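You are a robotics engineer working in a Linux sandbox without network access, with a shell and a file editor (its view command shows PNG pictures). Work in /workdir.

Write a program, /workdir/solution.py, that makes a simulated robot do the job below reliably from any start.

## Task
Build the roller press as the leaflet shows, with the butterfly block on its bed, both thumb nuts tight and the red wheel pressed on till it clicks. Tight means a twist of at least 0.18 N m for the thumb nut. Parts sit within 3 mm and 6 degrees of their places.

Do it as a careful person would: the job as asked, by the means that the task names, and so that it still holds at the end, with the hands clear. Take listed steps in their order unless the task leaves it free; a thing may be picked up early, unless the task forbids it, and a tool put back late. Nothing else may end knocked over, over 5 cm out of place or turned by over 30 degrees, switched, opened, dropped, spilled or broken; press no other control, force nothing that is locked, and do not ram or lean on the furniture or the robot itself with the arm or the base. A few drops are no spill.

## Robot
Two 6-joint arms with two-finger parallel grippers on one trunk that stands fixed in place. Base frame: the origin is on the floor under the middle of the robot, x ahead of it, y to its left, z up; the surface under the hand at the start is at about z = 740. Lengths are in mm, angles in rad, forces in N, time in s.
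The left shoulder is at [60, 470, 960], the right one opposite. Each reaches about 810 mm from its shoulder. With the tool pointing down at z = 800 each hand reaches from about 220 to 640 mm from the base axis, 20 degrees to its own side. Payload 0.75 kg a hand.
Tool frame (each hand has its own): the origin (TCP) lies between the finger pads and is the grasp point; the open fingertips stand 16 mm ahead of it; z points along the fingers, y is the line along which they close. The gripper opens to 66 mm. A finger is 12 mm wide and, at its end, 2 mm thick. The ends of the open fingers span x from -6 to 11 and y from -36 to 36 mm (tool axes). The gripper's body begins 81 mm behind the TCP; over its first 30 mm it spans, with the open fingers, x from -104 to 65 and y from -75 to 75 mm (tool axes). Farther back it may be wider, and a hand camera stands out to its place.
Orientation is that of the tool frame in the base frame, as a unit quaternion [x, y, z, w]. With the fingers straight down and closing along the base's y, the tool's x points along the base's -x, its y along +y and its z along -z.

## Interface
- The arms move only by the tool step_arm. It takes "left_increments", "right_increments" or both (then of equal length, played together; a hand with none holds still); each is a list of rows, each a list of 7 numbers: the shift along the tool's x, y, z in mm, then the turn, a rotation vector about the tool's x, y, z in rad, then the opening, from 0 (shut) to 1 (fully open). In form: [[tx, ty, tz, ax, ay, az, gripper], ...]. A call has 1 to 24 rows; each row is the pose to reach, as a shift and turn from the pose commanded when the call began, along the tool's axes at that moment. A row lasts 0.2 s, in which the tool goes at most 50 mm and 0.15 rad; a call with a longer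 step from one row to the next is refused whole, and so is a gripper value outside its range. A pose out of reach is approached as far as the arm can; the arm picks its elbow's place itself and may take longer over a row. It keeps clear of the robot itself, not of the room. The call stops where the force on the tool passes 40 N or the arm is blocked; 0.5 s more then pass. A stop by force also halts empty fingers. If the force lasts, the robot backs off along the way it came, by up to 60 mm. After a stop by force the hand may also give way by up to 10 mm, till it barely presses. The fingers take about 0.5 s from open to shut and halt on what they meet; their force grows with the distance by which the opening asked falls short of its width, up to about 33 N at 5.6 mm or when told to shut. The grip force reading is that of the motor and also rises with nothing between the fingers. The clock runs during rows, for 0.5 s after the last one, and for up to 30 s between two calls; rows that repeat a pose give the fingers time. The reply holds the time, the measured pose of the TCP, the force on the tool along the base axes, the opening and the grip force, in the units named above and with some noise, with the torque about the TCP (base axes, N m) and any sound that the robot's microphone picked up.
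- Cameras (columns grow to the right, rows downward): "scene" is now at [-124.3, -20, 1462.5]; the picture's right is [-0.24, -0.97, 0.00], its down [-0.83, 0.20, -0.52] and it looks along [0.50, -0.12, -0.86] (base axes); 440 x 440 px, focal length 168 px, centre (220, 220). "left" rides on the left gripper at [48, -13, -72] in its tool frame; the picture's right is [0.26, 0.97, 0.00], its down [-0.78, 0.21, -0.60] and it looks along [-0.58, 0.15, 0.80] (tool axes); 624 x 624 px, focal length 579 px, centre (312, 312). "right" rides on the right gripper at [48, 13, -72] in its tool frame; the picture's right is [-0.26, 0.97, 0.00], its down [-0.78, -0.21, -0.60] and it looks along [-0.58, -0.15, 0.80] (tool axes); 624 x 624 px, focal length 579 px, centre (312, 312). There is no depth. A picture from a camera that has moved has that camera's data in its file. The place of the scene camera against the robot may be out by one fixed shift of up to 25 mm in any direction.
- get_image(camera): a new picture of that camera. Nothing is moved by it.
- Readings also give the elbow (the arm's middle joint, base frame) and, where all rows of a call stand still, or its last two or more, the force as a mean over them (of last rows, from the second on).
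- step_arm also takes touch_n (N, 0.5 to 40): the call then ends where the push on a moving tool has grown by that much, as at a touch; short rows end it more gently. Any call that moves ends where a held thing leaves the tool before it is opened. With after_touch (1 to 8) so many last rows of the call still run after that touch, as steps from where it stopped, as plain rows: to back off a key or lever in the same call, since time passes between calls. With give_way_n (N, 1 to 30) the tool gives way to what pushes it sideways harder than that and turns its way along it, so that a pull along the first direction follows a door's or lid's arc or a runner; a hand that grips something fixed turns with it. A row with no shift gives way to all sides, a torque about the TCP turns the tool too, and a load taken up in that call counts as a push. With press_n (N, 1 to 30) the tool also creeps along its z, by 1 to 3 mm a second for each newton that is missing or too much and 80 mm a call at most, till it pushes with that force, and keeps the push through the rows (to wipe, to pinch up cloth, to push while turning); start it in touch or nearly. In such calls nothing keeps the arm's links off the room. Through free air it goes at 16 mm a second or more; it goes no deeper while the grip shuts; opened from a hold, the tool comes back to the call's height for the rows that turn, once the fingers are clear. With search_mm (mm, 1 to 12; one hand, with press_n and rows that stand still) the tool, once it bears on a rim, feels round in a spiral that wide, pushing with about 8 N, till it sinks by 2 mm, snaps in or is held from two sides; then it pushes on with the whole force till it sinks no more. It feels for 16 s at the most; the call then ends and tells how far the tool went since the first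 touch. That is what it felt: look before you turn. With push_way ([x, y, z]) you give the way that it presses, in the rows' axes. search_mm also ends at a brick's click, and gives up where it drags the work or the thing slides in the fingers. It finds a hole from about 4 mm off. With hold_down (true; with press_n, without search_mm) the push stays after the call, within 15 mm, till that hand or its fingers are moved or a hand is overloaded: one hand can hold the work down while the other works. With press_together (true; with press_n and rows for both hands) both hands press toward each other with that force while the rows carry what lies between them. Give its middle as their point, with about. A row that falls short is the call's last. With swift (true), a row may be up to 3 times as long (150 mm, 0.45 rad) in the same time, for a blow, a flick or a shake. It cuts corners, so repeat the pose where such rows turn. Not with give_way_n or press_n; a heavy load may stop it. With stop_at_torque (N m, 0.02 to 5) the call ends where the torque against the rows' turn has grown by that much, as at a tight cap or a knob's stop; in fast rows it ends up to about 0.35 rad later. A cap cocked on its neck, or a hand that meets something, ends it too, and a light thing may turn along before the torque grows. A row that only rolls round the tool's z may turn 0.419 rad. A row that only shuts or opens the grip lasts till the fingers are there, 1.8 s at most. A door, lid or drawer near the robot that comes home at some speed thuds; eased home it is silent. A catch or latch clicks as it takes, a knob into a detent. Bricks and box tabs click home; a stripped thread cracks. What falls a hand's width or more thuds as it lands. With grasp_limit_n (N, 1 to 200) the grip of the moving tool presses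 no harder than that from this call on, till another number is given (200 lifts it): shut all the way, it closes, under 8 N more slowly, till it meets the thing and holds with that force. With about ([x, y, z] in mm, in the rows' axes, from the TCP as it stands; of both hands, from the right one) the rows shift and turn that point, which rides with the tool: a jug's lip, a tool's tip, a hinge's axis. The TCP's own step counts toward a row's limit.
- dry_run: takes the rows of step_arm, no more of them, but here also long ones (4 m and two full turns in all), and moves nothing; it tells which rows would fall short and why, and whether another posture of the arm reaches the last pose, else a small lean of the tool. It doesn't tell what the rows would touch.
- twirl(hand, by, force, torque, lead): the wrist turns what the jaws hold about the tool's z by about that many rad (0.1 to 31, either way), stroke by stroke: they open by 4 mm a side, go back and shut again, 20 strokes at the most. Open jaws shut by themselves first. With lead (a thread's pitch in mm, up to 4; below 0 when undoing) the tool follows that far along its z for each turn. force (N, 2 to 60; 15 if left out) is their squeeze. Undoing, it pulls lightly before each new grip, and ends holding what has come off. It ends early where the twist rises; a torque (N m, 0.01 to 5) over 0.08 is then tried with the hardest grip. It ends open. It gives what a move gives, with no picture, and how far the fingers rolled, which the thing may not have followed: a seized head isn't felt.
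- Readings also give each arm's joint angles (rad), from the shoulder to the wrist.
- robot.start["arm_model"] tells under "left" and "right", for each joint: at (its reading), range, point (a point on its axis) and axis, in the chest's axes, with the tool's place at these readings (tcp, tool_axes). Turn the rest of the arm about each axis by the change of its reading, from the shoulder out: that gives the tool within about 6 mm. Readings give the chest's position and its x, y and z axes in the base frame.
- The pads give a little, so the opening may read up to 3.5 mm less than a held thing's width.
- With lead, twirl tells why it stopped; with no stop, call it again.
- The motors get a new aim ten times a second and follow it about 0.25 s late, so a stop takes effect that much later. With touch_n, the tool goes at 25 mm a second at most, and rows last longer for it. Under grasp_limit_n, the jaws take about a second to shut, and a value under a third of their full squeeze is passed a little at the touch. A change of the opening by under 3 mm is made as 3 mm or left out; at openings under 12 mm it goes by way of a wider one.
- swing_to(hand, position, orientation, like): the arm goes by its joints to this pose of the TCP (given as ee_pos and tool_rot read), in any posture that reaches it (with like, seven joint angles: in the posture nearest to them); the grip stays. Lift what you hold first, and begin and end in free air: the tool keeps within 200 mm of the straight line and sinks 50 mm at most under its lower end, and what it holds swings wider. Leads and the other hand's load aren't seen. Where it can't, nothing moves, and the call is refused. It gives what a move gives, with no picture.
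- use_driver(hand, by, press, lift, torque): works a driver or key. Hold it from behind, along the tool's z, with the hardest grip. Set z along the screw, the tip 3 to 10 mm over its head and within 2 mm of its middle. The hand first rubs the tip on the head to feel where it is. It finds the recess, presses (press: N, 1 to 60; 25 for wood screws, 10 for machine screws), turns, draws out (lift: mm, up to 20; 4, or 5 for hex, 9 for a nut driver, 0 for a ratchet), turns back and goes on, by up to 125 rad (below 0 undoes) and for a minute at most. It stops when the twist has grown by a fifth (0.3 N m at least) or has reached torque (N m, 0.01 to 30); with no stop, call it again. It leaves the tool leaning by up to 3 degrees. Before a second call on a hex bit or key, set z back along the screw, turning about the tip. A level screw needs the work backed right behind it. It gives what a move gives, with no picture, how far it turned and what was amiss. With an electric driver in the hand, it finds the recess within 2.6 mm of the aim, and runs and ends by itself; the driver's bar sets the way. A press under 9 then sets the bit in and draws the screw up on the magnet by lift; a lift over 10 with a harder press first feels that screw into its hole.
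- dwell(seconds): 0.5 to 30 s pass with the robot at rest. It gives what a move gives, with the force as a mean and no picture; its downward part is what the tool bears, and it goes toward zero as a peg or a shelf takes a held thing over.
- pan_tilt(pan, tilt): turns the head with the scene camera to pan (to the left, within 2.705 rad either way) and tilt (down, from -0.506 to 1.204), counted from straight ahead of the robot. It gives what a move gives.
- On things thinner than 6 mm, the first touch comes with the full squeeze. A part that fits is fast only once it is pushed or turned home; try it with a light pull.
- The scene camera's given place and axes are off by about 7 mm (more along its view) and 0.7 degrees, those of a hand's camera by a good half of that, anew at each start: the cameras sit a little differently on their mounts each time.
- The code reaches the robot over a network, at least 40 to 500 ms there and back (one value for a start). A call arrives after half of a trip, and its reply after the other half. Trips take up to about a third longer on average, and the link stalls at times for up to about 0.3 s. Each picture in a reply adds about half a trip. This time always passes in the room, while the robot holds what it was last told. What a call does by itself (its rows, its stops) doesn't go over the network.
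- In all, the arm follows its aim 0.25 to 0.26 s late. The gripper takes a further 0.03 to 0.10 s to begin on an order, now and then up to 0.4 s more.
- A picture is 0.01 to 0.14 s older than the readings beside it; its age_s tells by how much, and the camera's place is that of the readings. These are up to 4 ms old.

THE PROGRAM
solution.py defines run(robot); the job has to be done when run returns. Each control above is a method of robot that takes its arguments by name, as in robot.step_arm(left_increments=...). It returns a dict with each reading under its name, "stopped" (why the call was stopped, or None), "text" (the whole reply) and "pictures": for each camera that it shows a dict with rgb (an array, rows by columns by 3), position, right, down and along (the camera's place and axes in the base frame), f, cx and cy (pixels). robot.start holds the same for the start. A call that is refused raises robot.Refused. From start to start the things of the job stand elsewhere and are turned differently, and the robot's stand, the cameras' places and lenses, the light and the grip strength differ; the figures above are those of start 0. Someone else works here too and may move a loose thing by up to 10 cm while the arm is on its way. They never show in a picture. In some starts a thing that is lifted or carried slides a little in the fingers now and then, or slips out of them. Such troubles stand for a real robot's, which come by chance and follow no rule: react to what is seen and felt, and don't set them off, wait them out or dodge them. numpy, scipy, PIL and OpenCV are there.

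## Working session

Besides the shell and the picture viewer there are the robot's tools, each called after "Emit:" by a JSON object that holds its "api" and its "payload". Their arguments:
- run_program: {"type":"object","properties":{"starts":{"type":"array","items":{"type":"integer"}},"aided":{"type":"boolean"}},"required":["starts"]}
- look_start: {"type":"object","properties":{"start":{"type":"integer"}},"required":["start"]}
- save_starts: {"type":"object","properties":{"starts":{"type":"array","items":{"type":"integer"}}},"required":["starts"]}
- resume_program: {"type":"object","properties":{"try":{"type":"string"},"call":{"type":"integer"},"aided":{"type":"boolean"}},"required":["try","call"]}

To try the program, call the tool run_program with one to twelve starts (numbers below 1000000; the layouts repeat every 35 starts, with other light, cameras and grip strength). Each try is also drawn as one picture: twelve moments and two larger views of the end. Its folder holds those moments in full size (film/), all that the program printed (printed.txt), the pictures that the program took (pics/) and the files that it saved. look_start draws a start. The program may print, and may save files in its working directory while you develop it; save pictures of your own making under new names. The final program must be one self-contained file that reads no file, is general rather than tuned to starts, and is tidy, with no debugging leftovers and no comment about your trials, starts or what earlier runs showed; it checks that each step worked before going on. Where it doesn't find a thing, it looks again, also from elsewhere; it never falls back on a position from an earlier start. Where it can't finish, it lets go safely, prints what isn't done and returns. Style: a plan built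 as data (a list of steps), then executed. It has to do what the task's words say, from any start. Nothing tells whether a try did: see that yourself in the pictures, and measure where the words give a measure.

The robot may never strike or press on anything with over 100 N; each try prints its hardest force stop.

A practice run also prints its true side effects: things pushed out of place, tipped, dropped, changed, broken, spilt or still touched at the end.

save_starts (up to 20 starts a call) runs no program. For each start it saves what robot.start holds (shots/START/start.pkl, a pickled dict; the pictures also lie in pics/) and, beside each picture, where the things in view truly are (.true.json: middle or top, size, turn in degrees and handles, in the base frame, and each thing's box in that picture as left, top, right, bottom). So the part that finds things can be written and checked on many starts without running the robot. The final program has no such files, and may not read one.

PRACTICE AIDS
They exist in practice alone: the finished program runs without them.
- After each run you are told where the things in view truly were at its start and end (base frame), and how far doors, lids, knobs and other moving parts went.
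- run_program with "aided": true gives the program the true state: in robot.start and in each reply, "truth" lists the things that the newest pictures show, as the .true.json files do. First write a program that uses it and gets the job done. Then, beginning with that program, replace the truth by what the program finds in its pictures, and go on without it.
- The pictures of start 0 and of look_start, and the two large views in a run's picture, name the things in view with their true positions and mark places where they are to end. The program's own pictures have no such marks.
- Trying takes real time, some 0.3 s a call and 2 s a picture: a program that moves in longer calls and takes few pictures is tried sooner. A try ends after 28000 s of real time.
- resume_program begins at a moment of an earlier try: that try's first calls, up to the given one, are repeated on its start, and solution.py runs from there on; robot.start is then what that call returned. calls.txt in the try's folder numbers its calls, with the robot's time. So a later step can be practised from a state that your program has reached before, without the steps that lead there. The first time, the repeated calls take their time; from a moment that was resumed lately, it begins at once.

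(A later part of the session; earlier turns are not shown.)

```bash
cd /workdir/dev; cat geo.py belief.py arm.py
```

```text
import functools
import itertools

import cv2
import numpy as np
from scipy.ndimage import uniform_filter
from scipy.spatial import ConvexHull
from scipy.spatial.transform import Rotation


def rot(axis, degrees):
    return Rotation.from_euler(axis, degrees, degrees=True).as_matrix()


def pose(p=(0, 0, 0), R=np.eye(3)):
    T = np.eye(4)
    T[:3, :3], T[:3, 3] = R, p
    return T


def inv(T):
    return np.linalg.inv(T)


def apply(T, points):
    return np.asarray(points, float) @ T[:3, :3].T + T[:3, 3]


def twist(v):
    return pose(v[:3], Rotation.from_rotvec(v[3:]).as_matrix())


def untwist(T):
    return np.r_[T[:3, 3], Rotation.from_matrix(T[:3, :3]).as_rotvec()]


def adjoint(T):
    """Carries a small twist from the frame T into the frame that T is given in."""
    A = np.zeros((6, 6))
    A[:3, :3] = A[3:, 3:] = T[:3, :3]
    A[:3, 3:] = np.cross(T[:3, 3], T[:3, :3].T).T
    return A


def hinge(axis, angle, at=(0, 0, 0)):
    """Poses turned about a coordinate axis; the angle may be an array."""
    T = np.zeros(np.shape(angle) + (4, 4)) + pose(at)
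    i, j = (axis + 1) % 3, (axis + 2) % 3
    T[..., i, i] = T[..., j, j] = np.cos(angle)
    T[..., j, i] = np.sin(angle)
    T[..., i, j] = -np.sin(angle)
    return T


def shifted(T, by):
    return pose(by) @ T


def between(A, B, share):
    step = untwist(inv(A) @ B)
    return A @ twist(step * share)


def unit(v):
    return np.asarray(v, float) / np.linalg.norm(v, axis=-1, keepdims=True)


def box(x0, x1, y0, y1, z0, z1):
    return np.array([(x, y, z) for x in (x0, x1) for y in (y0, y1) for z in (z0, z1)], float)


def prism(outline, axis, lo, hi):
    return np.vstack([np.insert(np.array(outline, float), axis, v, axis=1) for v in (lo, hi)])


def circle(r, a=0, b=0, n=24):
    t = np.arange(n) * 2 * np.pi / n
    return np.c_[a + r * np.cos(t), b + r * np.sin(t)]


def rounded(a, b, r):
    t = np.radians(np.arange(0, 91, 15))
    corner = np.c_[a - r + r * np.cos(t), b - r + r * np.sin(t)]
    return np.vstack([corner * s for s in ((1, 1), (-1, 1), (-1, -1), (1, -1))])


def mirrored(pieces, axis):
    flip = np.where(np.arange(3) == axis, -1, 1)
    return list(pieces) + [p * flip for p in pieces]


def yaw_of(T):
    return np.degrees(np.arctan2(T[1, 0], T[0, 0]))
from geo import *


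class Belief:
    """The joint covariance of everything that the pictures help to measure (a Kalman filter)."""

    def __init__(self):
        self.cov = np.zeros((0, 0))
        self.unknowns = []

    def add(self, value, sigma):
        unknown = Unknown(value, slice(len(self.cov), len(self.cov) + len(sigma)))
        self.cov = np.pad(self.cov, (0, len(sigma)))
        self.unknowns.append(unknown)
        self.loosen(unknown, sigma)
        return unknown

    def loosen(self, unknown, sigma, keep=1.0):
        """Adds doubt; of the doubt so far, and its ties to the rest, the share keep remains."""
        self.cov[unknown.at] *= keep
        self.cov[:, unknown.at] *= keep
        sigma = np.asarray(sigma, float)
        self.cov[unknown.at, unknown.at] += np.diag(sigma ** 2) if sigma.ndim == 1 else sigma

    def rebase(self, unknown, J):
        """The unknown's error becomes J times the errors so far."""
        self.cov[unknown.at] = J @ self.cov
        self.cov[:, unknown.at] = self.cov @ J.T

    def measure(self, J, pull, information, floor, only=None):
        """Takes in a fit of J's quantities, never trusted beyond floor, for all unknowns or only one."""
        PJ = self.cov @ J.T
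        gain = PJ @ inv(np.eye(len(J)) + information @ (J @ PJ + floor))
        free = np.zeros(len(self.cov), bool)
        free[slice(None) if only is None else only.at] = True
        self.cov -= gain @ information @ PJ.T * (free | free[:, None])
        self.cov = (self.cov + self.cov.T) / 2
        step = gain @ pull * free
        for unknown in self.unknowns:
            unknown.correct(step[unknown.at])

    def impose(self, J, error, sigma):
        """Takes in that J's quantities are off by error, give or take sigma."""
        self.measure(J, error / sigma ** 2, np.diag(sigma ** -2), 0)


class Unknown:
    """A pose or a list of numbers, with its rows in the covariance."""

    def __init__(self, value, at):
        self.value, self.at = value, at

    def correct(self, step):
        self.value = self.value @ twist(step) if self.value.ndim == 2 else self.value + step


def spread(mm, degrees):
    return np.r_[np.broadcast_to(mm, 3), np.radians(np.broadcast_to(degrees, 3))]
from belief import *

LINKS = ((2, (0, 0, 0)), (1, (0, 0, 0)), (1, (59.54, 0, 300)), (2, (0, 0, 300)), (1, (0, 0, 0)), (2, (0, 0, 199.8)))
LOWEST = np.array([-2.95, -1.75, 0.1, -2.95, 0.2, -2.95])
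HIGHEST = np.array([2.95, 1.2, 3.0, 2.95, 2.15, 2.95])
STIFFNESS = np.array([60, 150, 150, 70, 35, 8])
NIMBLE = np.array([0.15, 0, 0.05, 1, 1, 0])
OPEN = 66.0
DOWN = np.diag([-1.0, 1.0, -1.0])


def chain(q):
    """The frames of the six joints, seen from the shoulder; the last is the tool's."""
    frames = [np.eye(4)]
    for (axis, at), angle in zip(LINKS, np.moveaxis(q, -1, 0)):
        frames.append(frames[-1] @ hinge(axis, angle, at))
    return frames[1:]


def unchain(T):
    """The joints for tool poses seen from the shoulder; nan where they are out of reach."""
    (side, _, upper), lower, hand = LINKS[2][1], LINKS[3][1][2], LINKS[5][1][2]
    x, y, z = np.moveaxis(T[..., :3, 3] - hand * T[..., :3, 2], -1, 0)
    span, crank = np.hypot(side, upper), np.arctan2(side, upper)
    cosine = (x * x + y * y + z * z - span ** 2 - lower ** 2) / (2 * span * lower)
    bend = np.arccos(np.where(abs(cosine) < 0.995, cosine, np.nan))
    waist = np.arctan2(y, x)
    rise = np.arctan2(np.hypot(x, y), z) - np.arctan2(lower * np.sin(bend), span + lower * np.cos(bend))
    M = hinge(1, -rise - bend) @ hinge(2, -waist) @ T
    return np.stack([waist, rise - crank, bend + crank, np.arctan2(M[..., 1, 2], M[..., 0, 2]),
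                     np.arccos(np.clip(M[..., 2, 2], -1, 1)), np.arctan2(M[..., 2, 1], -M[..., 2, 0])], axis=-1)


def weight_torque(q):
    """About how hard the arm's weight turns each joint, in N m."""
    f = np.stack(chain(q), axis=-3)
    at, axes = f[..., :3, 3], f[..., np.arange(6), :3, [axis for axis, _ in LINKS]]
    axes = np.moveaxis(axes, 0, -2)
    elbow, wrist, hand = at[..., 2:3, :], at[..., 3:4, :], at[..., 5:, :] - 120 * f[..., 5:, :3, 2]
    joint = np.arange(6)[:, None]
    lever = 0.8 * (elbow / 2 - at) * (joint < 2) + 0.8 * ((elbow + wrist) / 2 - at) * (joint < 3) + 0.9 * (hand - at)
    return 0.00981 * (lever[..., 0] * axes[..., 1] - lever[..., 1] * axes[..., 0])


def frame_of(picture):
    axes = np.c_[picture["right"], picture["down"], picture["along"]]
    return pose(picture["position"], Rotation.from_matrix(axes).as_matrix())


class Arm:
    """One arm: its readings, what the pictures have taught about it, and its motors' aim."""

    def __init__(self, name, belief, start):
        self.name, self.belief = name, belief
        self.signs = np.where(np.array([1, 0, 0, 1, 0, 1]) & (name == "left"), -1, 1)
        self.shoulder = pose(np.round(np.add(start["chest position"], start["arm_model"][name]["point"][1])))
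        self.mount = belief.add(self.shoulder, spread(2, 0.3))
        self.offsets = belief.add(np.zeros(6), np.radians([1.6] * 6))
        self.sag = belief.add(np.zeros(6), [0, 0.001, 0.002, 0.004, 0.004, 0])
        self.slack = belief.add(np.eye(4), self.SLACK)
        self.q = None
        self.read(start)
        lens = inv(self.shoulder @ chain(self.q)[-1]) @ frame_of(start["pictures"][name])
        self.lens = belief.add(lens, spread(4, 0.45))
        self.aim, self.way = self.q.copy(), np.zeros(6)
        self.trim, self.trim_cov = np.zeros((6, 2)), np.tile(np.diag([0.004, 0.002]) ** 2, (6, 1, 1))
        self.opening = OPEN

    SLACK = spread(0.35, 0.08)

    def read(self, reply):
        """Joint angles from all that a reply tells: the places are finer than the angles."""
        q = np.delete(reply[self.name + "_joint angles"], 2) * self.signs
        f = [self.shoulder @ frame for frame in chain(q)]
        J = self._screws(f)
        rows = [np.eye(6) / 0.0006]
        errors = [np.zeros(6)]
        for key, link, moving in (("_ee_pos", 5, 6), ("_elbow", 2, 2)):
            rows.append((adjoint(pose(-f[link][:3, 3])) @ J)[:3] * (np.arange(6) < moving) / 0.12)
            errors.append((reply[self.name + key] - f[link][:3, 3]) / 0.12)
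        q = q + np.linalg.lstsq(np.vstack(rows), np.hstack(errors), rcond=None)[0]
        if self.q is not None:
            keep = np.exp(-0.05 - np.linalg.norm(q - self.q) / 0.6)
            self.belief.loosen(self.slack, self.SLACK * np.sqrt(1 - keep ** 2), keep)
            self.slack.value = twist(untwist(self.slack.value) * keep)
        self.q = q
        self.width = reply[self.name + "_gripper_width"]
        self.force = np.array(reply[self.name + "_ft_force"])

    @staticmethod
    def _screws(frames):
        return np.array([adjoint(frame)[:, 3 + axis] for frame, (axis, _) in zip(frames, LINKS)]).T

    def frames(self, q):
        """Where the joints truly are at these readings."""
        true = q + self.offsets.value + self.sag.value * weight_torque(q)
        return [self.mount.value @ frame for frame in chain(true)]

    def tool(self, q=None):
        return self.frames(self.q if q is None else q)[-1] @ self.slack.value

    def camera(self, q=None):
        return self.tool(q) @ self.lens.value

    def joints(self, T, rough=False):
        """The readings at which the tool truly has these poses; nan where it cannot."""
        q = unchain(inv(self.mount.value) @ T @ inv(self.slack.value)) - self.offsets.value
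        if not rough:
            q = q - self.sag.value * weight_torque(q - self.sag.value * weight_torque(q))
        return np.where(((q > LOWEST) & (q < HIGHEST)).all(-1, keepdims=True), q, np.nan)

    def pose(self):
        return self.tool()

    def doubt(self, q=None):
        """How the tool moves with each unknown."""
        q = self.q if q is None else q
        J = np.zeros((6, len(self.belief.cov)))
        J[:, self.mount.at] = adjoint(self.mount.value)
        J[:, self.offsets.at] = self._screws(self.frames(q))
        J[:, self.sag.at] = J[:, self.offsets.at] * weight_torque(q)
        J[:, self.slack.at] = adjoint(self.tool(q))
        return J

    def camera_doubt(self, q):
        J = self.doubt(q)
        J[:, self.lens.at] = adjoint(self.camera(q))
        return J

    def lead(self, q, way):
        """How far the aim must lie beyond the readings for each joint to creep this way."""
        load = weight_torque(q)[1]
        droop = np.array([0, 1 + 2.4 * load, 8, 0, 1.5, 0])
        friction = np.array([3, 4.5 + 1.2 * abs(load), 7, 3, 5, 3])
        return (way * friction - droop) / 1000 + self.trim[:, 0] + way * self.trim[:, 1]

    def lag(self):
        """How far the joints are held back by something else than their friction."""
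        slack = self.aim - self.q
        return slack - slack.clip(*np.sort([self.lead(self.q, way * np.ones(6)) for way in (-1, 1)], axis=0))

    def aims(self, path, load=0):
        """The aims that bring the readings along a path of joint angles, despite friction and a load."""
        last, aim, way, aims = self.q, self.aim, self.way, []
        for q in path:
            moves = abs(q - last) > 0.0002
            way = np.where(moves, np.sign(q - last), way)
            aim = np.where(moves, q + self.lead(q, way) + load, aim)
            last = np.where(moves, q, last)
            aims.append(aim)
        return aims, way

    def learn(self, before, goal):
        """Trims the leads by how the last move through free air came out."""
        asked, stuck = abs(goal - before) > 0.0002, abs(self.q - before) < 0.0002
        miss = self.aim - self.q - self.lead(self.q, self.way) + 0.0005 * self.way * stuck
        far = min(np.linalg.norm(goal - before) / 0.4, 1)
        self.trim_cov += np.diag(np.array([0.0003, 0.0003]) ** 2 + far * np.array([0.002, 0.001]) ** 2)
        noise = np.where(np.arange(6) < 3, 0.0002, 0.002) + 0.001 * np.minimum(abs(goal - before) / 0.05, 1)
        for j in np.flatnonzero(asked & (abs(miss) < 0.03)):
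            tie = self.trim_cov[j] @ (1, self.way[j])
            gain = tie / (tie @ (1, self.way[j]) + noise[j] ** 2)
            self.trim[j] += gain * miss[j]
            self.trim_cov[j] -= np.outer(gain, tie)

    def levers(self, q, point):
        """How a point of the tool moves with each joint."""
        return (adjoint(pose(-apply(self.tool(q), point))) @ self._screws(self.frames(q)))[:3]

    def pressing(self, q, point, force):
        """The aim with which a point of the tool, held back at these readings, presses with a force."""
        give = force @ self.levers(q, point) / 1000 / STIFFNESS
        return q + give + self.lead(q, np.clip(give / 0.004, -1, 1))

    def swerve(self, q, point, by, way):
        """The turns of the light joints that shift a point of the tool across a way."""
        across = np.eye(3) - np.outer(way, way)
        return NIMBLE * np.linalg.lstsq(across @ self.levers(q, point) * NIMBLE, across @ by, rcond=1e-6)[0]

    def rows(self, aims, opening):
        start = inv(chain(self.aim)[-1])
        return [[*map(float, untwist(start @ chain(aim)[-1])), opening / OPEN] for aim in aims]


class Head:
    """The scene camera, which is left as it stands."""

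    name, q = "scene", None

    def __init__(self, belief, start):
        self.belief = belief
        self.lens = belief.add(frame_of(start["pictures"]["scene"]), spread(15, 0.8))

    def camera(self, q=None):
        return self.lens.value

    def camera_doubt(self, q):
        J = np.zeros((6, len(self.belief.cov)))
        J[:, self.lens.at] = adjoint(self.lens.value)
        return J


def paced(path, speed):
    """Cuts a path of joint angles into rows that set off and arrive softly; speed is in mm a row."""
    path = np.array(path)
    fine = np.vstack([np.linspace(a, b, 12, endpoint=False) for a, b in zip(path, path[1:])] + [path[-1:]])
    T = chain(fine)[-1]
    shift = np.linalg.norm(np.diff(T[:, :3, 3], axis=0), axis=1)
    turn = Rotation.from_matrix(T[:-1, :3, :3].transpose(0, 2, 1) @ T[1:, :3, :3]).magnitude()
    run = np.r_[0, np.cumsum(np.maximum(shift, turn * 290) + 1e-9)]
    steps, room = [], run[-1]
    while room > 0:
        steps.append(min(speed, 1.5 + 0.9 * (run[-1] - room), 8 + room / 2))
        room -= steps[-1]
    at = np.cumsum(steps[::-1]) * run[-1] / sum(steps)
    return np.array([np.interp(at, run, column) for column in fine.T]).T
```

```bash
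cd /workdir/dev; cat body.py
```

```text
from arm import *


class Trouble(Exception):
    """Something did not go as planned; the step may be tried again."""


class Body:
    """Moves the arms and keeps their readings up to date."""

    def __init__(self, robot):
        self.robot, self.belief = robot, Belief()
        self.arms = [Arm(name, self.belief, robot.start) for name in ("left", "right")]
        self.left, self.right = self.arms
        self.reply = robot.start

    def other(self, arm):
        return self.right if arm is self.left else self.left

    def note(self, reply):
        self.reply = reply
        for arm in self.arms:
            arm.read(reply)
        return reply

    def send(self, aims):
        """Sends rows of aims for one arm or both."""
        for first in range(0, max(map(len, aims.values())), 24):
            batch = {arm: rows[first:first + 24] for arm, rows in aims.items()}
            rows = {arm.name + "_increments": arm.rows(batch[arm], arm.opening) for arm in batch}
            reply = self.note(self.robot.step_arm(**rows))
            stopped = reply["stopped"] or "out of reach" in reply["text"] and "the arm fell short of its pose"
            for arm in batch:
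                arm.aim = batch[arm][-1]
            if stopped:
                for arm in batch:
                    self.regain(arm)
                raise Trouble(stopped)

    def regain(self, arm):
        """Sets the aim anew, to where the arm is, after the robot has moved it by itself."""
        arm.way = np.zeros(6)
        arm.aim = arm.q + arm.lead(arm.q, arm.way)
        T = arm.shoulder @ chain(arm.aim)[-1]
        self.note(self.robot.swing_to(hand=arm.name, position=T[:3, 3].tolist(),
                                      orientation=Rotation.from_matrix(T[:3, :3]).as_quat().tolist(),
                                      like=np.insert(arm.aim * arm.signs, 2, 0).tolist()))

    def follow(self, arm, path, speed=30.0, free=True, load=0, press=None):
        """Moves along a path of joint angles, to press at its end if a point and a force are given.

        A move through free air teaches about the friction."""
        if np.isnan(path).any():
            raise Trouble("a pose is out of reach")
        before = arm.q
        aims, arm.way = arm.aims(paced([arm.q, *path], speed), load)
        if press is not None:
            aims += [aims[-1], *paced([aims[-1], arm.pressing(path[-1], *press)], 12)]
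        self.send({arm: aims})
        if free and press is None:
            arm.learn(before, path[-1])

    def line(self, arm, T, speed=12.0, **options):
        """Moves the tool straight to a pose."""
        self.follow(arm, arm.joints(np.array([between(arm.tool(), T, k / 6) for k in range(1, 7)])), speed, **options)

    def advance(self, arm, point, target, way, force=0.0):
        """Takes a point of the tool to a target ahead; the heavy joints keep to the way, the light ones steer."""
        q = arm.joints(shifted(arm.tool(), way * ((target - apply(arm.tool(), point)) @ way)))
        if not np.isnan(q).any():
            q += arm.swerve(q, point, target - apply(arm.tool(q), point), way)
        self.follow(arm, [q], 4.0, press=(point, way * force) if force else None)

    def press(self, arm, point, force):
        self.send({arm: paced([arm.aim, arm.pressing(arm.q, point, force)], 12)})

    def relax(self, arm):
        """Puts the aim where it pulls the joints neither way, so that they do not creep."""
        self.press(arm, np.zeros(3), np.zeros(3))

    def jiggle(self, arm, point, way, force, reach=7.0):
        """Presses along a way and rubs to and fro across it, ever wider, so that a held thing finds its guide."""
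        side = unit(np.cross(way, unit((arm.tool() - arm.shoulder)[:3, 3] * (1, 1, 0)) + (0, 0, 3)))
        beat = 2 * np.pi * np.arange(1, 23)
        rubs = reach * (np.outer(np.linspace(0.3, 1, 22) * np.sin(beat / 6), np.cross(side, way)) + np.outer(0.45 * np.sin(beat / 16), side))
        middle = arm.pressing(arm.q, point, way * force)
        self.send({arm: [*(middle + arm.swerve(arm.q, point, rub, way) for rub in rubs), middle]})

    def grip(self, arm, opening):
        arm.opening = opening
        self.send({arm: [arm.aim]})
```

```bash
cd /workdir/dev; cat parts.py world.py
```

```text
from shape import *

UP = (0, 0, 1)
RODS = ((68, 16), (-68, -16))


def flat(outline, axis, at):
    return np.insert(np.array(outline, float), axis, at, axis=1)


def base_shape():
    outline = rounded(85, 70, 8)
    end = prism(np.vstack([outline[outline[:, 0] > 0], [(54.5, 70), (54.5, -70)]]), 2, 0, 20)
    plate = (mirrored([end] + mirrored([box(20.5, 54.5, 28.5, 70, 0, 20)], 1), 0)
             + mirrored([box(-20.5, 20.5, 56.5, 70, 0, 20), box(-20.5, 20.5, 28.5, 43.5, 0, 20)], 1)
             + [box(-39.5, 39.5, -28.5, 28.5, 0, 20), box(-54.5, 54.5, -70, 70, 0, 8)])
    rods = [np.vstack([prism(circle(4, x, y, 16), 2, 20, 125), flat(circle(3, x, y, 16), 2, 128)]) for x, y in RODS]
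    label = flat([(-76, -62.7), (-32, -62.7), (-32, -46.3), (-76, -46.3)], 2, 20)
    return Shape(plate + rods, ["green"] * len(plate) + [""], [(label, UP, "warm")], step=3)


def cheek_shape():
    prong = prism([(8.1, 25), (28, 25), (28, 100), (10.1, 100), (8.1, 98)], 0, -7, 7)
    return Shape(mirrored([prong], 1) + [box(-7, 7, -28, 28, 0, 25)], ["green"])


def rest_shape():
    head = prism([(-20, 33), (20, 33), (34, 48), (34, 55), (-34, 55), (-34, 48)], 1, -6, 6)
    ear = prism([(29, 55), (34, 55), (34, 61), (30.6, 61), (29, 59.4)], 1, -6, 6)
    return Shape([box(-20, 20, -6, 6, 0, 33), head] + mirrored([ear], 0), ["white"])


def slider_shape(height, notch, paint, notch_below):
    """A bearing or a pressure block: a notched body between two flanges."""
    (y0, z0), (y1, z1), y2 = notch
    halves = ([(0, 0), (7.7, 0), (7.7, z0), (0, z0)], [(y0, z0), (7.7, z0), (7.7, z1), (y1, z1)],
              [(y1, z1), (7.7, z1), (7.7, height), (y2, height)])
    pieces = [prism(half, 0, -10.5, 10.5) for half in halves] + mirrored([box(7.5, 10.5, 7.7, 13, 0, height)], 0)
    pieces = [piece * (1, 1, -1) + (0, 0, height) if notch_below else piece for piece in mirrored(pieces, 1)]
    return Shape(pieces, [paint], step=1.5)


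def roller_shape(reach, paint):
    return Shape([prism(circle(15, n=32), 0, -33, 33), prism(circle(4, n=16), 0, -60, reach)], [paint, "steel"], spin=0)


def bed_shape():
    frame = [box(-26, 26, -80.6, -76.6, 8, 12), box(-26, 26, -39, -35, 8, 12)] + mirrored([box(22, 26, -76.6, -39, 8, 12)], 0)
    return Shape([box(-28, 28, -85, 85, 0, 8)] + frame, ["dark"], step=2.5)


def block_shape():
    wing = np.array([(1.6, 8.3), (5, 11.4), (10, 13.7), (14, 13.9), (16.5, 12.7), (17.8, 10.6), (16.9, 6.2), (13.3, 1.9),
                     (8.3, -1.1), (11.6, -6.8), (12, -9.6), (10.7, -11.7), (7.6, -12.2), (4, -10.4), (2, -8.6)])
    butterfly = flat(np.vstack([wing, wing[::-1] * (-1, 1)]), 2, 13.5)
    return Shape([box(-21, 21, -18, 18, 0, 12)], ["warm"], [(butterfly, UP, "teal")])


def bridge_shape():
    holes = [(flat(circle(4.7, x, y, 12), 2, 10), UP, "") for x, y in RODS]
    return Shape([prism(rounded(82, 25, 6), 2, 0, 10)], ["green"], holes, step=2.5)


def nut_shape():
    return Shape([np.vstack([prism(circle(12.5), 2, 0, 13.5), flat(circle(11.3), 2, 15)])], ["gold"], step=1.5, spin=2)


def wheel_shape():
    return Shape([np.vstack([prism(circle(24.6, n=32), 0, -8, 8), prism(circle(23.6, n=32), 0, -9, 9)])], ["red"], [(flat(circle(4.4, n=12), 0, -9), (-1, 0, 0), "")], spin=0)


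def finger_pieces():
    """One finger; y counts from half the opening."""
    tip = flat([(-0.7, 0), (9.2, 0), (9.2, 2), (-0.7, 2)], 2, 15.1)
    waist = flat([(-17, 4.4), (18, 4.4), (18, 21.5), (-17, 21.5)], 2, -29)
    return [np.vstack([tip, waist]), np.vstack([waist, box(-29, 31, 6.5, 29, -62, -52)]), box(-21, 21, 8, 30, -81, -62)]


def palm_pieces(*sides):
    housing = prism([(-28, -152), (-28, -125), (-62, -122), (-95, -101), (-115, -122), (-75, -155)], 1, -23, 23)
    return [box(-24, 26, -75, 75, -107, -81), box(-28, 24, -20, 20, -200, -107), housing,
            *(box(26, 68, 0, 28 * side, -95, -66) for side in sides)]


class Kind:
    """A sort of thing: its shape, the patch of paint it is spotted by, how it may lie and be pinched."""

    def __init__(self, name, count, shape, patch, pinches=(), lies=(np.eye(3),), same_turned=True, rocks=False, askew=180):
        self.name, self.count, self.shape, self.pinches, self.rocks = name, count, shape, pinches, rocks
        self.paint, self.girth, self.patch = patch[0], patch[1], np.array(patch[2:] or shape.middle, float)
        self.same_turned, self.fixed = same_turned, askew < 180
        self.twins = [pose(R=rot("z", yaw)) for yaw in (0, 180)[:1 + same_turned]]
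        if shape.spin is not None:
            self.twins = [twin @ pose(R=rot("xyz"[shape.spin], a)) for twin in self.twins for a in range(0, 360, 15)]
        tilts = [rot("zxz", (-a, 20, a)) for a in range(0, 360, 60) if rocks]
        turns = [rot("z", yaw) @ lie for lie in [*lies, *tilts] for yaw in range(-askew, askew + 1, 10)]
        turns = {self.looks(R): R for R in turns}.values()
        self.stances = [pose((0, 0, self.rise(pose(R=R)) - (R @ shape.middle)[2]), R) for R in turns]
        self.height = apply(self.stances[0], self.patch)[2]

    def looks(self, R):
        """A key that is the same for turns that cannot be told apart."""
        axes = slice(None) if self.shape.spin is None else self.shape.spin
        return min(tuple((R @ twin[:3, :3])[:, axes].round(1).flat) for twin in self.twins)

    def rise(self, T):
        """About how high the middle stands over the table, turned as in T."""
        return 4 - ((self.shape.corners - self.shape.middle) @ T[2, :3]).min()


def pinches(across, width, *points, cost=0.0):
    """Ways to pinch across an axis, with the fingers' ends 5 mm beyond each point."""
    return [(across, width, point, cost) for point in points]


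def slider_pinches(height, other):
    return (pinches(0, 21, (0, 0, height)) + pinches(0, 21, (0, 5, height), (0, 0, other), cost=0.7)
            + pinches(1, 26, (9, 0, 14), cost=2))


ON_SIDES = (np.eye(3), rot("y", 90), rot("x", 90), rot("x", 180))
BOARD = Kind("board", 2, Shape([box(-150, 150, -125, 125, 0, 6)], ["grey"], step=5), ("grey", 130), askew=20)
LEAFLET = Kind("leaflet", 1, Shape([prism([(0, 0), (1, 0), (126, 269), (125, 269)], 1, -210, 210)], ["paper"], step=8),
               ("paper", 170), same_turned=False, askew=30)
BASE = Kind("base", 1, base_shape(), ("green", 80, 0, 0, 20), pinches(1, 13.5, (0, 63.2, 15), (0, -63.2, 15)),
            same_turned=False)
CHEEK = Kind("cheek", 2, cheek_shape(), ("green", 35), pinches(1, 56, (0, 0, 84)) + pinches(0, 14, (0, 18, 84), cost=1.5),
             (np.eye(3), rot("y", 90)))
BEARING = Kind("bearing", 2, slider_shape(20, ((2.1, 10), (4.6, 13), 6.4), "gold", False), ("gold", 16),
               slider_pinches(8, 14), ON_SIDES, rocks=True)
DRIVE = Kind("drive roller", 1, roller_shape(96, "steel"), ("steel", 25, 0, 0, 0), pinches(1, 30, (2, 0, -3)),
             same_turned=False)
REST = Kind("bed rest", 2, rest_shape(), ("white", 30), pinches(1, 12, (0, 0, 47)) + pinches(1, 12, (24, 0, 50), cost=0.7)
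            + pinches(0, 40, (0, 0, 20), cost=3), (np.eye(3), rot("x", 90)))
BED = Kind("bed", 1, bed_shape(), ("dark", 45), pinches(0, 56, (0, 0, 6.5)) + pinches(0, 56, (0, -35, 6.5), (0, 35, 6.5), cost=0.5)
           + pinches(0, 56, (0, -67, 6.5), cost=3), same_turned=False, rocks=True)
BLOCK = Kind("butterfly block", 1, block_shape(), ("teal", 14, 0, 0, 13), pinches(0, 42, (0, 0, 10)) + pinches(1, 36, (0, 0, 10)),
             same_turned=False, rocks=True)
ROLLER = Kind("top roller", 1, roller_shape(60, "blue"), ("blue", 25), pinches(1, 30, (0, 0, -3)))
PRESSER = Kind("pressure block", 2, slider_shape(26, ((2.1, 18), (4.3, 21), 5.5), "black", True), ("black", 17),
               slider_pinches(20, 14), ON_SIDES, rocks=True)
BRIDGE = Kind("bridge", 1, bridge_shape(), ("green", 45), pinches(1, 50, (0, 0, 7)) + pinches(1, 50, (25, 0, 7), cost=1))
NUT = Kind("thumb nut", 2, nut_shape(), ("gold", 13), pinches(1, 25, (0, 0, 8)) + pinches(1, 25, (0, 0, 11), cost=1.5), same_turned=False, rocks=True)
WHEEL = Kind("wheel", 1, wheel_shape(), ("red", 24), pinches(1, 49, (0, 0, -3)), (np.eye(3), rot("y", 90), rot("y", -90)),
             same_turned=False)
PARTS = (BASE, WHEEL, ROLLER, BLOCK, BRIDGE, CHEEK, NUT, BEARING, BED, REST, DRIVE, PRESSER)


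class Step:
    """A step of the leaflet: a part, its place on the base, and how it gets there.

    The part comes in against the direction way, guided by the part of the earlier step host (else by the base)
    over the last travel mm; it is let go short mm before its place."""

    def __init__(self, kind, at, travel, host=None, short=0.0, way=UP, ending="seat"):
        self.kind, self.place, self.travel, self.short, self.way = kind, pose(at), travel, short, np.array(way, float)
        self.host, self.ending, self.thing = host, ending, None


def leaflet_steps():
    cheeks = [Step(CHEEK, (x, 0, 8), 12) for x in (47, -47)]
    drive, bed = Step(DRIVE, (0, 0, 48), 64), Step(BED, (0, 0, 63), 6)
    return [
        *cheeks,
        *(Step(BEARING, (x, 0, 33.5), 74.5, cheek) for x, cheek in zip((47, -47), cheeks)),
        drive,
        *(Step(REST, (0, y, 8), 12) for y in (50, -50)),
        bed,
        Step(BLOCK, (0, -57.8, 71), 4, bed, short=1.5),
        Step(ROLLER, (0, 0, 86), 26),
        *(Step(PRESSER, (x, 0, 82), 26, cheek, short=6) for x, cheek in zip((47, -47), cheeks)),
        Step(BRIDGE, (0, 0, 108), 20.5),
        *(Step(NUT, (x, y, 118), 10, ending="screw") for x, y in RODS),
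        Step(WHEEL, (96, 0, 48), 9, drive, way=(1, 0, 0), ending="press_on"),
    ]
from sight import *
from arm import *

TABLE = 740.0
PAD = pose((4.2, 0, 10))
FINGER = Solid(finger_pieces(), 2.5)
PALMS = {"left": Solid(palm_pieces(-1)), "right": Solid(palm_pieces(1)), "either": Solid(palm_pieces(-1, 1))}
FOREARM = Solid([prism(circle(38, n=8), 2, -20, 320)])
UPPER_ARM = Solid([np.vstack([box(-30, 30, -45, 45, 0, 10), box(-30, 90, -45, 45, 290, 335)])])


def hand_solids(tool, opening, name="either"):
    side = pose((0, opening / 2, 0))
    return [(FINGER, tool @ side), (FINGER, tool @ np.diag([1.0, -1, 1, 1]) @ side), (PALMS[name], tool)]


def arm_solids(arm, q=None):
    frames = arm.frames(arm.q if q is None else q)
    return hand_solids(frames[-1] @ arm.slack.value, arm.width, arm.name) + [(FOREARM, frames[2]), (UPPER_ARM, frames[1])]


def upright_cov(T, mm, degrees):
    """A doubt given along the room's axes, in the axes of the pose T."""
    A = adjoint(pose(R=T[:3, :3].T))
    return A @ np.diag(spread(mm, degrees) ** 2) @ A.T


def grip_cov(T, mm, degrees):
    """A doubt given about the fingers' pads, in the axes of a thing that has the pose T in the hand."""
    A = adjoint(inv(T) @ PAD)
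    return A @ np.diag(spread(mm, degrees) ** 2) @ A.T


class Thing:
    """A thing whose pose is known relative to what carries it: the table, a hand or the base."""

    def __init__(self, kind, belief, T, cov):
        self.kind, self.shape, self.belief = kind, kind.shape, belief
        self.carrier, self.place = None, belief.add(T, cov)
        self.credit, self.way_out = 0.0, np.array(UP)

    def pose(self):
        return self.place.value if self.carrier is None else self.carrier.pose() @ self.place.value

    def middle(self):
        return apply(self.pose(), self.shape.middle)

    def doubt(self):
        J = np.zeros((6, len(self.belief.cov))) if self.carrier is None else self.carrier.doubt()
        J[:, self.place.at] += adjoint(self.pose())
        return J

    def relative(self, frame):
        """How this thing moves against another thing or a hand with each unknown, in its own axes."""
        return adjoint(inv(self.pose())) @ (self.doubt() - (0 if frame is None else frame.doubt()))

    def hand_to(self, carrier):
        T = self.pose()
        self.belief.rebase(self.place, self.relative(carrier))
        self.carrier, self.place.value = carrier, T if carrier is None else inv(carrier.pose()) @ T

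    def turn(self, twin):
        """Counts the thing as turned in a way that leaves it looking the same."""
        J = np.zeros((6, len(self.belief.cov)))
        J[:, self.place.at] = adjoint(inv(twin))
        self.belief.rebase(self.place, J)
        self.place.value = self.place.value @ twin

    def unsettle(self, mm, degrees):
        self.belief.loosen(self.place, upright_cov(self.pose(), mm, degrees))

    def slide(self, mm, degrees):
        """Adds doubt as to how a thing sits between the fingers."""
        self.belief.loosen(self.place, grip_cov(self.place.value, (mm, 0.4, mm), (0.6, degrees, 0.6)))

    def pin(self, frame, local, sigma):
        """Takes in that the thing has this pose in the frame, give or take sigma along its own axes."""
        error = untwist(inv(self.pose()) @ (local if frame is None else frame.pose() @ local))
        self.belief.impose(self.relative(frame), error, sigma)

    def lay_flat(self):
        T = self.pose()
        level = pose((*T[:2, 3], TABLE + 2), rot("z", yaw_of(T)))
        self.pin(None, level, spread((1e3, 1e3, 0.3), (0.05, 0.05, 1e3)))


class World:
    """The things on the table, as the pictures show them."""

    def __init__(self, belief, arms):
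        self.belief, self.arms, self.things = belief, arms, []
        self.missed, self.stands = {}, []

    def of(self, kind):
        """The things of a kind, the best attested first."""
        return sorted((thing for thing in self.things if thing.kind is kind), key=lambda thing: -thing.credit)[:kind.count]

    def real(self):
        return [thing for thing in self.things if thing in self.of(thing.kind)]

    def picture(self, data, eye):
        back, covers = inv(eye.camera()), []
        for arm in self.arms:
            J = adjoint(inv(arm.tool())) @ (arm.doubt() - eye.camera_doubt(eye.q))
            unsure = min(np.sqrt(np.trace((J @ self.belief.cov @ J.T)[:3, :3])), 10)
            covers += [(solid, back @ T, 0.5 + unsure) for solid, T in arm_solids(arm)[:2 if arm is eye else 5]]
        return Picture(data, eye, covers)

    def blockers(self, picture, but=None):
        back = inv(picture.pose())
        others = [thing for thing in self.real() if thing is not but and thing.kind is not BOARD and thing.credit > 0.3]
        return picture.covers + [(thing.shape, back @ thing.pose(), 0.15) for thing in others]

    def sight_doubt(self, picture, thing):
        J = adjoint(inv(thing.pose())) @ (thing.doubt() - picture.eye.camera_doubt(picture.q))
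        return J, J @ self.belief.cov @ J.T

    def fit(self, picture, thing, more=0):
        cov = self.sight_doubt(picture, thing)[1] + 3 * self.floor(picture, thing) + more
        return picture.fit(thing.shape, inv(picture.pose()) @ thing.pose(), cov, self.blockers(picture, thing))

    def learn(self, picture, thing, fit):
        J = self.sight_doubt(picture, thing)[0]
        trusted = thing.kind is BASE or thing.credit > 0.55 and not thing.kind.fixed
        self.belief.measure(J, fit.pull, fit.information, self.floor(picture, thing), None if trusted else thing.place)

    def floor(self, picture, thing):
        """How finely a pose can be told from a picture at best."""
        ray = apply(inv(thing.pose()), picture.pose()[:3, 3]) - thing.shape.middle
        mm = 0.25 * np.linalg.norm(ray) / picture.f + 2 * thing.kind.fixed
        cov = np.diag(spread(mm, 0.05 + 30 * mm / thing.shape.radius) ** 2)
        cov[:3, :3] += np.outer(ray, ray) * (0.15 / thing.shape.radius) ** 2
        A = adjoint(pose(thing.shape.middle))
        return A @ cov @ A.T

    def match(self, picture, thing):
        """Fits a thing to a picture, and learns from the fit if it is a good one."""
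        fit = self.fit(picture, thing)
        if fit and fit.share > 0.35 and (fit.quality < 0.65 or fit.surprise > 25):
            wide = self.fit(picture, thing, upright_cov(thing.pose(), 6, 4))
            if wide and wide.verdict > max(fit.verdict + 0.12, 0.15):
                thing.unsettle(6, 4)
                fit = wide
        if fit and fit.good:
            self.learn(picture, thing, fit)
        return fit

    def match_fingers(self, picture):
        """Learns from the hand's own fingertips how its camera sits. False if they are not made out."""
        arm, floor = picture.eye, np.diag(spread(0.15, 0.2) ** 2)
        tips = Shape(mirrored([finger_pieces()[0] + (0, arm.width / 2, 0)], 1), ["black"], step=1)
        J = adjoint(inv(arm.tool())) @ (arm.doubt() - arm.camera_doubt(arm.q))
        cov, T = J @ self.belief.cov @ J.T + floor, inv(arm.lens.value)
        fits = [picture.fit(tips, T, cov, [], shifted(T, by)) for by in [(0, 0, 0), *4 * np.eye(3), *-4 * np.eye(3)]]
        fit = max(filter(None, fits), key=lambda fit: fit.edges, default=None)
        if fit is None or fit.edges < 0.6:
            return False
        self.belief.measure(J, fit.pull, fit.information, floor)
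        return True

    def match_held(self, picture, thing):
        """Fits a thing in a hand, also where it has swung or slid between the fingers."""
        fit, hold = self.match(picture, thing), thing.place.value
        if fit and fit.quality > 0.55:
            return fit
        hand, blockers = inv(picture.pose()) @ thing.carrier.tool(), self.blockers(picture, thing)
        swung = [PAD @ pose(R=rot("y", angle)) @ inv(PAD) @ hold for angle in range(-50, 51, 10)]
        fits = [picture.fit(thing.shape, hand @ T, grip_cov(T, (5, 0.5, 5), (1, 5, 1)), blockers) for T in swung]
        best = max(filter(None, fits), key=lambda fit: fit.quality * min(fit.share, 0.5), default=None)
        if best is None or best.quality < max(0.35, fit.quality + 0.1 if fit else 0):
            return fit
        thing.place.value = inv(hand) @ best.T
        thing.slide(3, 4)
        return self.match(picture, thing)

    def examine(self, picture, thing):
        """Fits a loose thing, and tries whether it lies in another way than was thought."""
        fit = self.match(picture, thing)
        if fit and fit.share > 0.6 and fit.quality < (0.7 if thing.kind.rocks else 0.4) and not thing.kind.fixed:
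            fit = self.challenge(picture, thing, fit)
        if fit and fit.good and thing.kind is WHEEL:
            self.find_hole(picture, thing)
        return fit

    def find_hole(self, picture, wheel):
        """Tells the wheel's two faces apart by the dark hole in one of them."""
        T = inv(picture.pose()) @ wheel.pose()
        facing = unit(inv(T)[:3, 3])[0]
        rings = apply(T, flat(np.vstack([circle(1.8, n=8), circle(9, n=8)]), 0, 9 * np.sign(facing)))
        if abs(facing) > 0.25 and picture.shows(rings, self.blockers(picture, wheel)).all():
            x, y = picture.pixels(rings).round().astype(int).T
            inner, outer = np.median(picture.rgb[y, x, 0].reshape(2, 8), axis=1)
            if (inner < 0.8 * outer) != (facing < 0):
                wheel.turn(pose(R=rot("z", 180)))

    def review(self, picture):
        """Checks the loose things against a picture and forgets those that have gone."""
        for thing in sorted(self.things, key=lambda thing: -thing.credit * thing.shape.radius):
            if thing.carrier is None:
                fit = self.examine(picture, thing)
                if fit and fit.share > 0.35:
                    thing.credit = min(thing.credit + fit.share * fit.verdict, 1)
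                if thing.credit < 0:
                    self.forget(thing)

    def forget(self, thing):
        self.things.remove(thing)
        self.missed[thing.kind] = np.append(thing.middle()[:2], TABLE)

    def middle(self):
        """The middle of the work area, between the two boards."""
        marks = [board.middle()[:2] - (0, np.copysign(280, board.middle()[1])) for board in self.of(BOARD)]
        marks = marks or [base.middle()[:2] for base in self.of(BASE)] or [self.arms[0].shoulder[:2, 3] * (1, 0) + (400, 0)]
        return np.mean(marks, axis=0)

    def on_table(self, point):
        behind = [apply(inv(leaflet.pose()), point) for leaflet in self.of(LEAFLET)]
        return 200 < point[0] < 950 and abs(point[1]) < 750 and not any(x > -10 and abs(y) < 220 for x, y, _ in behind)

    def search(self, picture, kind, tries=8):
        """Looks all over a picture for things of a kind that are not known yet."""
        C, blockers = picture.pose(), self.blockers(picture)

        def wanted(ray):
            point = meets(C, ray, kind.height)
            return self.on_table(point) and picture.shows(apply(inv(C), [point]), [(solid, T, 2) for solid, T, _ in blockers])[0]

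        reach = np.linalg.norm(meets(C, np.array([0, 0, 1]), kind.height) - C[:3, 3])
        rays = itertools.islice(picture.blobs(kind.paint, kind.girth * picture.f / reach, wanted), tries)
        for fit in contenders(picture, kind, rays, blockers):
            if fit.share > 0.45 and fit.quality > 0.5 and self.on_table(apply(C @ fit.T, kind.shape.middle)):
                self.adopt(picture, kind, fit)

    def challenge(self, picture, thing, fit):
        """Tries whether a loose thing lies in quite another way than was thought; gives the better fit."""
        ray = apply(inv(picture.pose()) @ thing.pose(), thing.kind.patch)
        for rival in contenders(picture, thing.kind, [ray / ray[2]], self.blockers(picture, thing))[:1]:
            unlike = min(shape_gap(thing.shape, rival.T @ twin, fit.T) for twin in thing.kind.twins) > 0.22
            if unlike and rival.quality > max(fit.quality + 0.05, 0.5):
                self.settle(picture, thing, rival)
                return rival
        return fit

    def settle(self, picture, thing, fit):
        """Forgets where a thing was, and takes it to rest on the table as the fit has it."""
        T = picture.pose() @ fit.T
        rest = shifted(T, (0, 0, TABLE + thing.kind.rise(T) - apply(T, thing.shape.middle)[2]))
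        thing.carrier, thing.place.value = None, rest
        self.belief.loosen(thing.place, upright_cov(T, (60, 60, 5), 20), keep=0)
        fit.pull = fit.information @ untwist(inv(rest) @ T)
        thing.credit = 0.0
        self.learn(picture, thing, fit)
        thing.credit = fit.share * fit.verdict

    def adopt(self, picture, kind, fit):
        """Takes a find for a thing, unless a better one fills that space."""
        T, credit = picture.pose() @ fit.T, fit.share * fit.verdict
        rivals = [thing for thing in self.things if thing.kind.fixed == kind.fixed and clash(thing, kind, T)]
        if any(thing.credit >= credit for thing in rivals):
            return
        thing = Thing(kind, self.belief, T, np.zeros(6))
        self.settle(picture, thing, fit)
        self.things = [other for other in self.things if other not in rivals] + [thing]
        if kind is WHEEL:
            self.find_hole(picture, thing)


def meets(camera, ray, height):
    """Where a camera's ray comes down to a height over the table."""
    way = camera[:3, :3] @ ray
    return camera[:3, 3] + way * (TABLE + height - camera[2, 3]) / min(way[2], -0.05)


def contenders(picture, kind, rays, blockers):
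    """The fits of a kind that rests on the table near these rays, the best first."""
    C, shape, guesses, fits = picture.pose(), kind.shape, [], []
    for ray in rays:
        patches = [apply(T, kind.patch) for T in kind.stances]
        poses = inv(C) @ [shifted(T, meets(C, ray, patch[2]) - patch) for T, patch in zip(kind.stances, patches)]
        guesses += picture.scan(shape, poses, [1 if T[2, 2] > 0.8 else 0.85 for T in kind.stances])
    guesses = [T for score, T in sorted(guesses, key=lambda guess: -guess[0])[:4 + 3 * kind.count] if score > 0.12]
    guesses += [T @ pose(R=rot("z", 180)) for T in guesses[:2] if not (kind.same_turned or kind.fixed or kind is NUT)]
    for T in guesses:
        middle = apply(T, shape.middle)
        T = shifted(C @ T, meets(C, middle, kind.rise(C @ T)) - apply(C, middle))
        cov = upright_cov(T, 4 + shape.radius / 25, (8, 8, 8) if kind.rocks else (2.5, 2.5, 6))
        fits.append(picture.fit(shape, inv(C) @ T, cov, blockers))
    return sorted(filter(None, fits), key=lambda fit: -fit.share * fit.verdict)


def clash(thing, kind, T):
    """Whether a thing of this kind at T would stand in much the same place as the thing."""
    A = inv(thing.pose()) @ T
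    if kind.fixed:
        return kind is thing.kind and np.linalg.norm(A[:2, 3]) < 260
    inside = [(a.distance(apply(M, b.spots)) < 2).mean() for a, b, M in ((thing.shape, kind.shape, A), (kind.shape, thing.shape, inv(A)))]
    return max(inside) > 0.25
```

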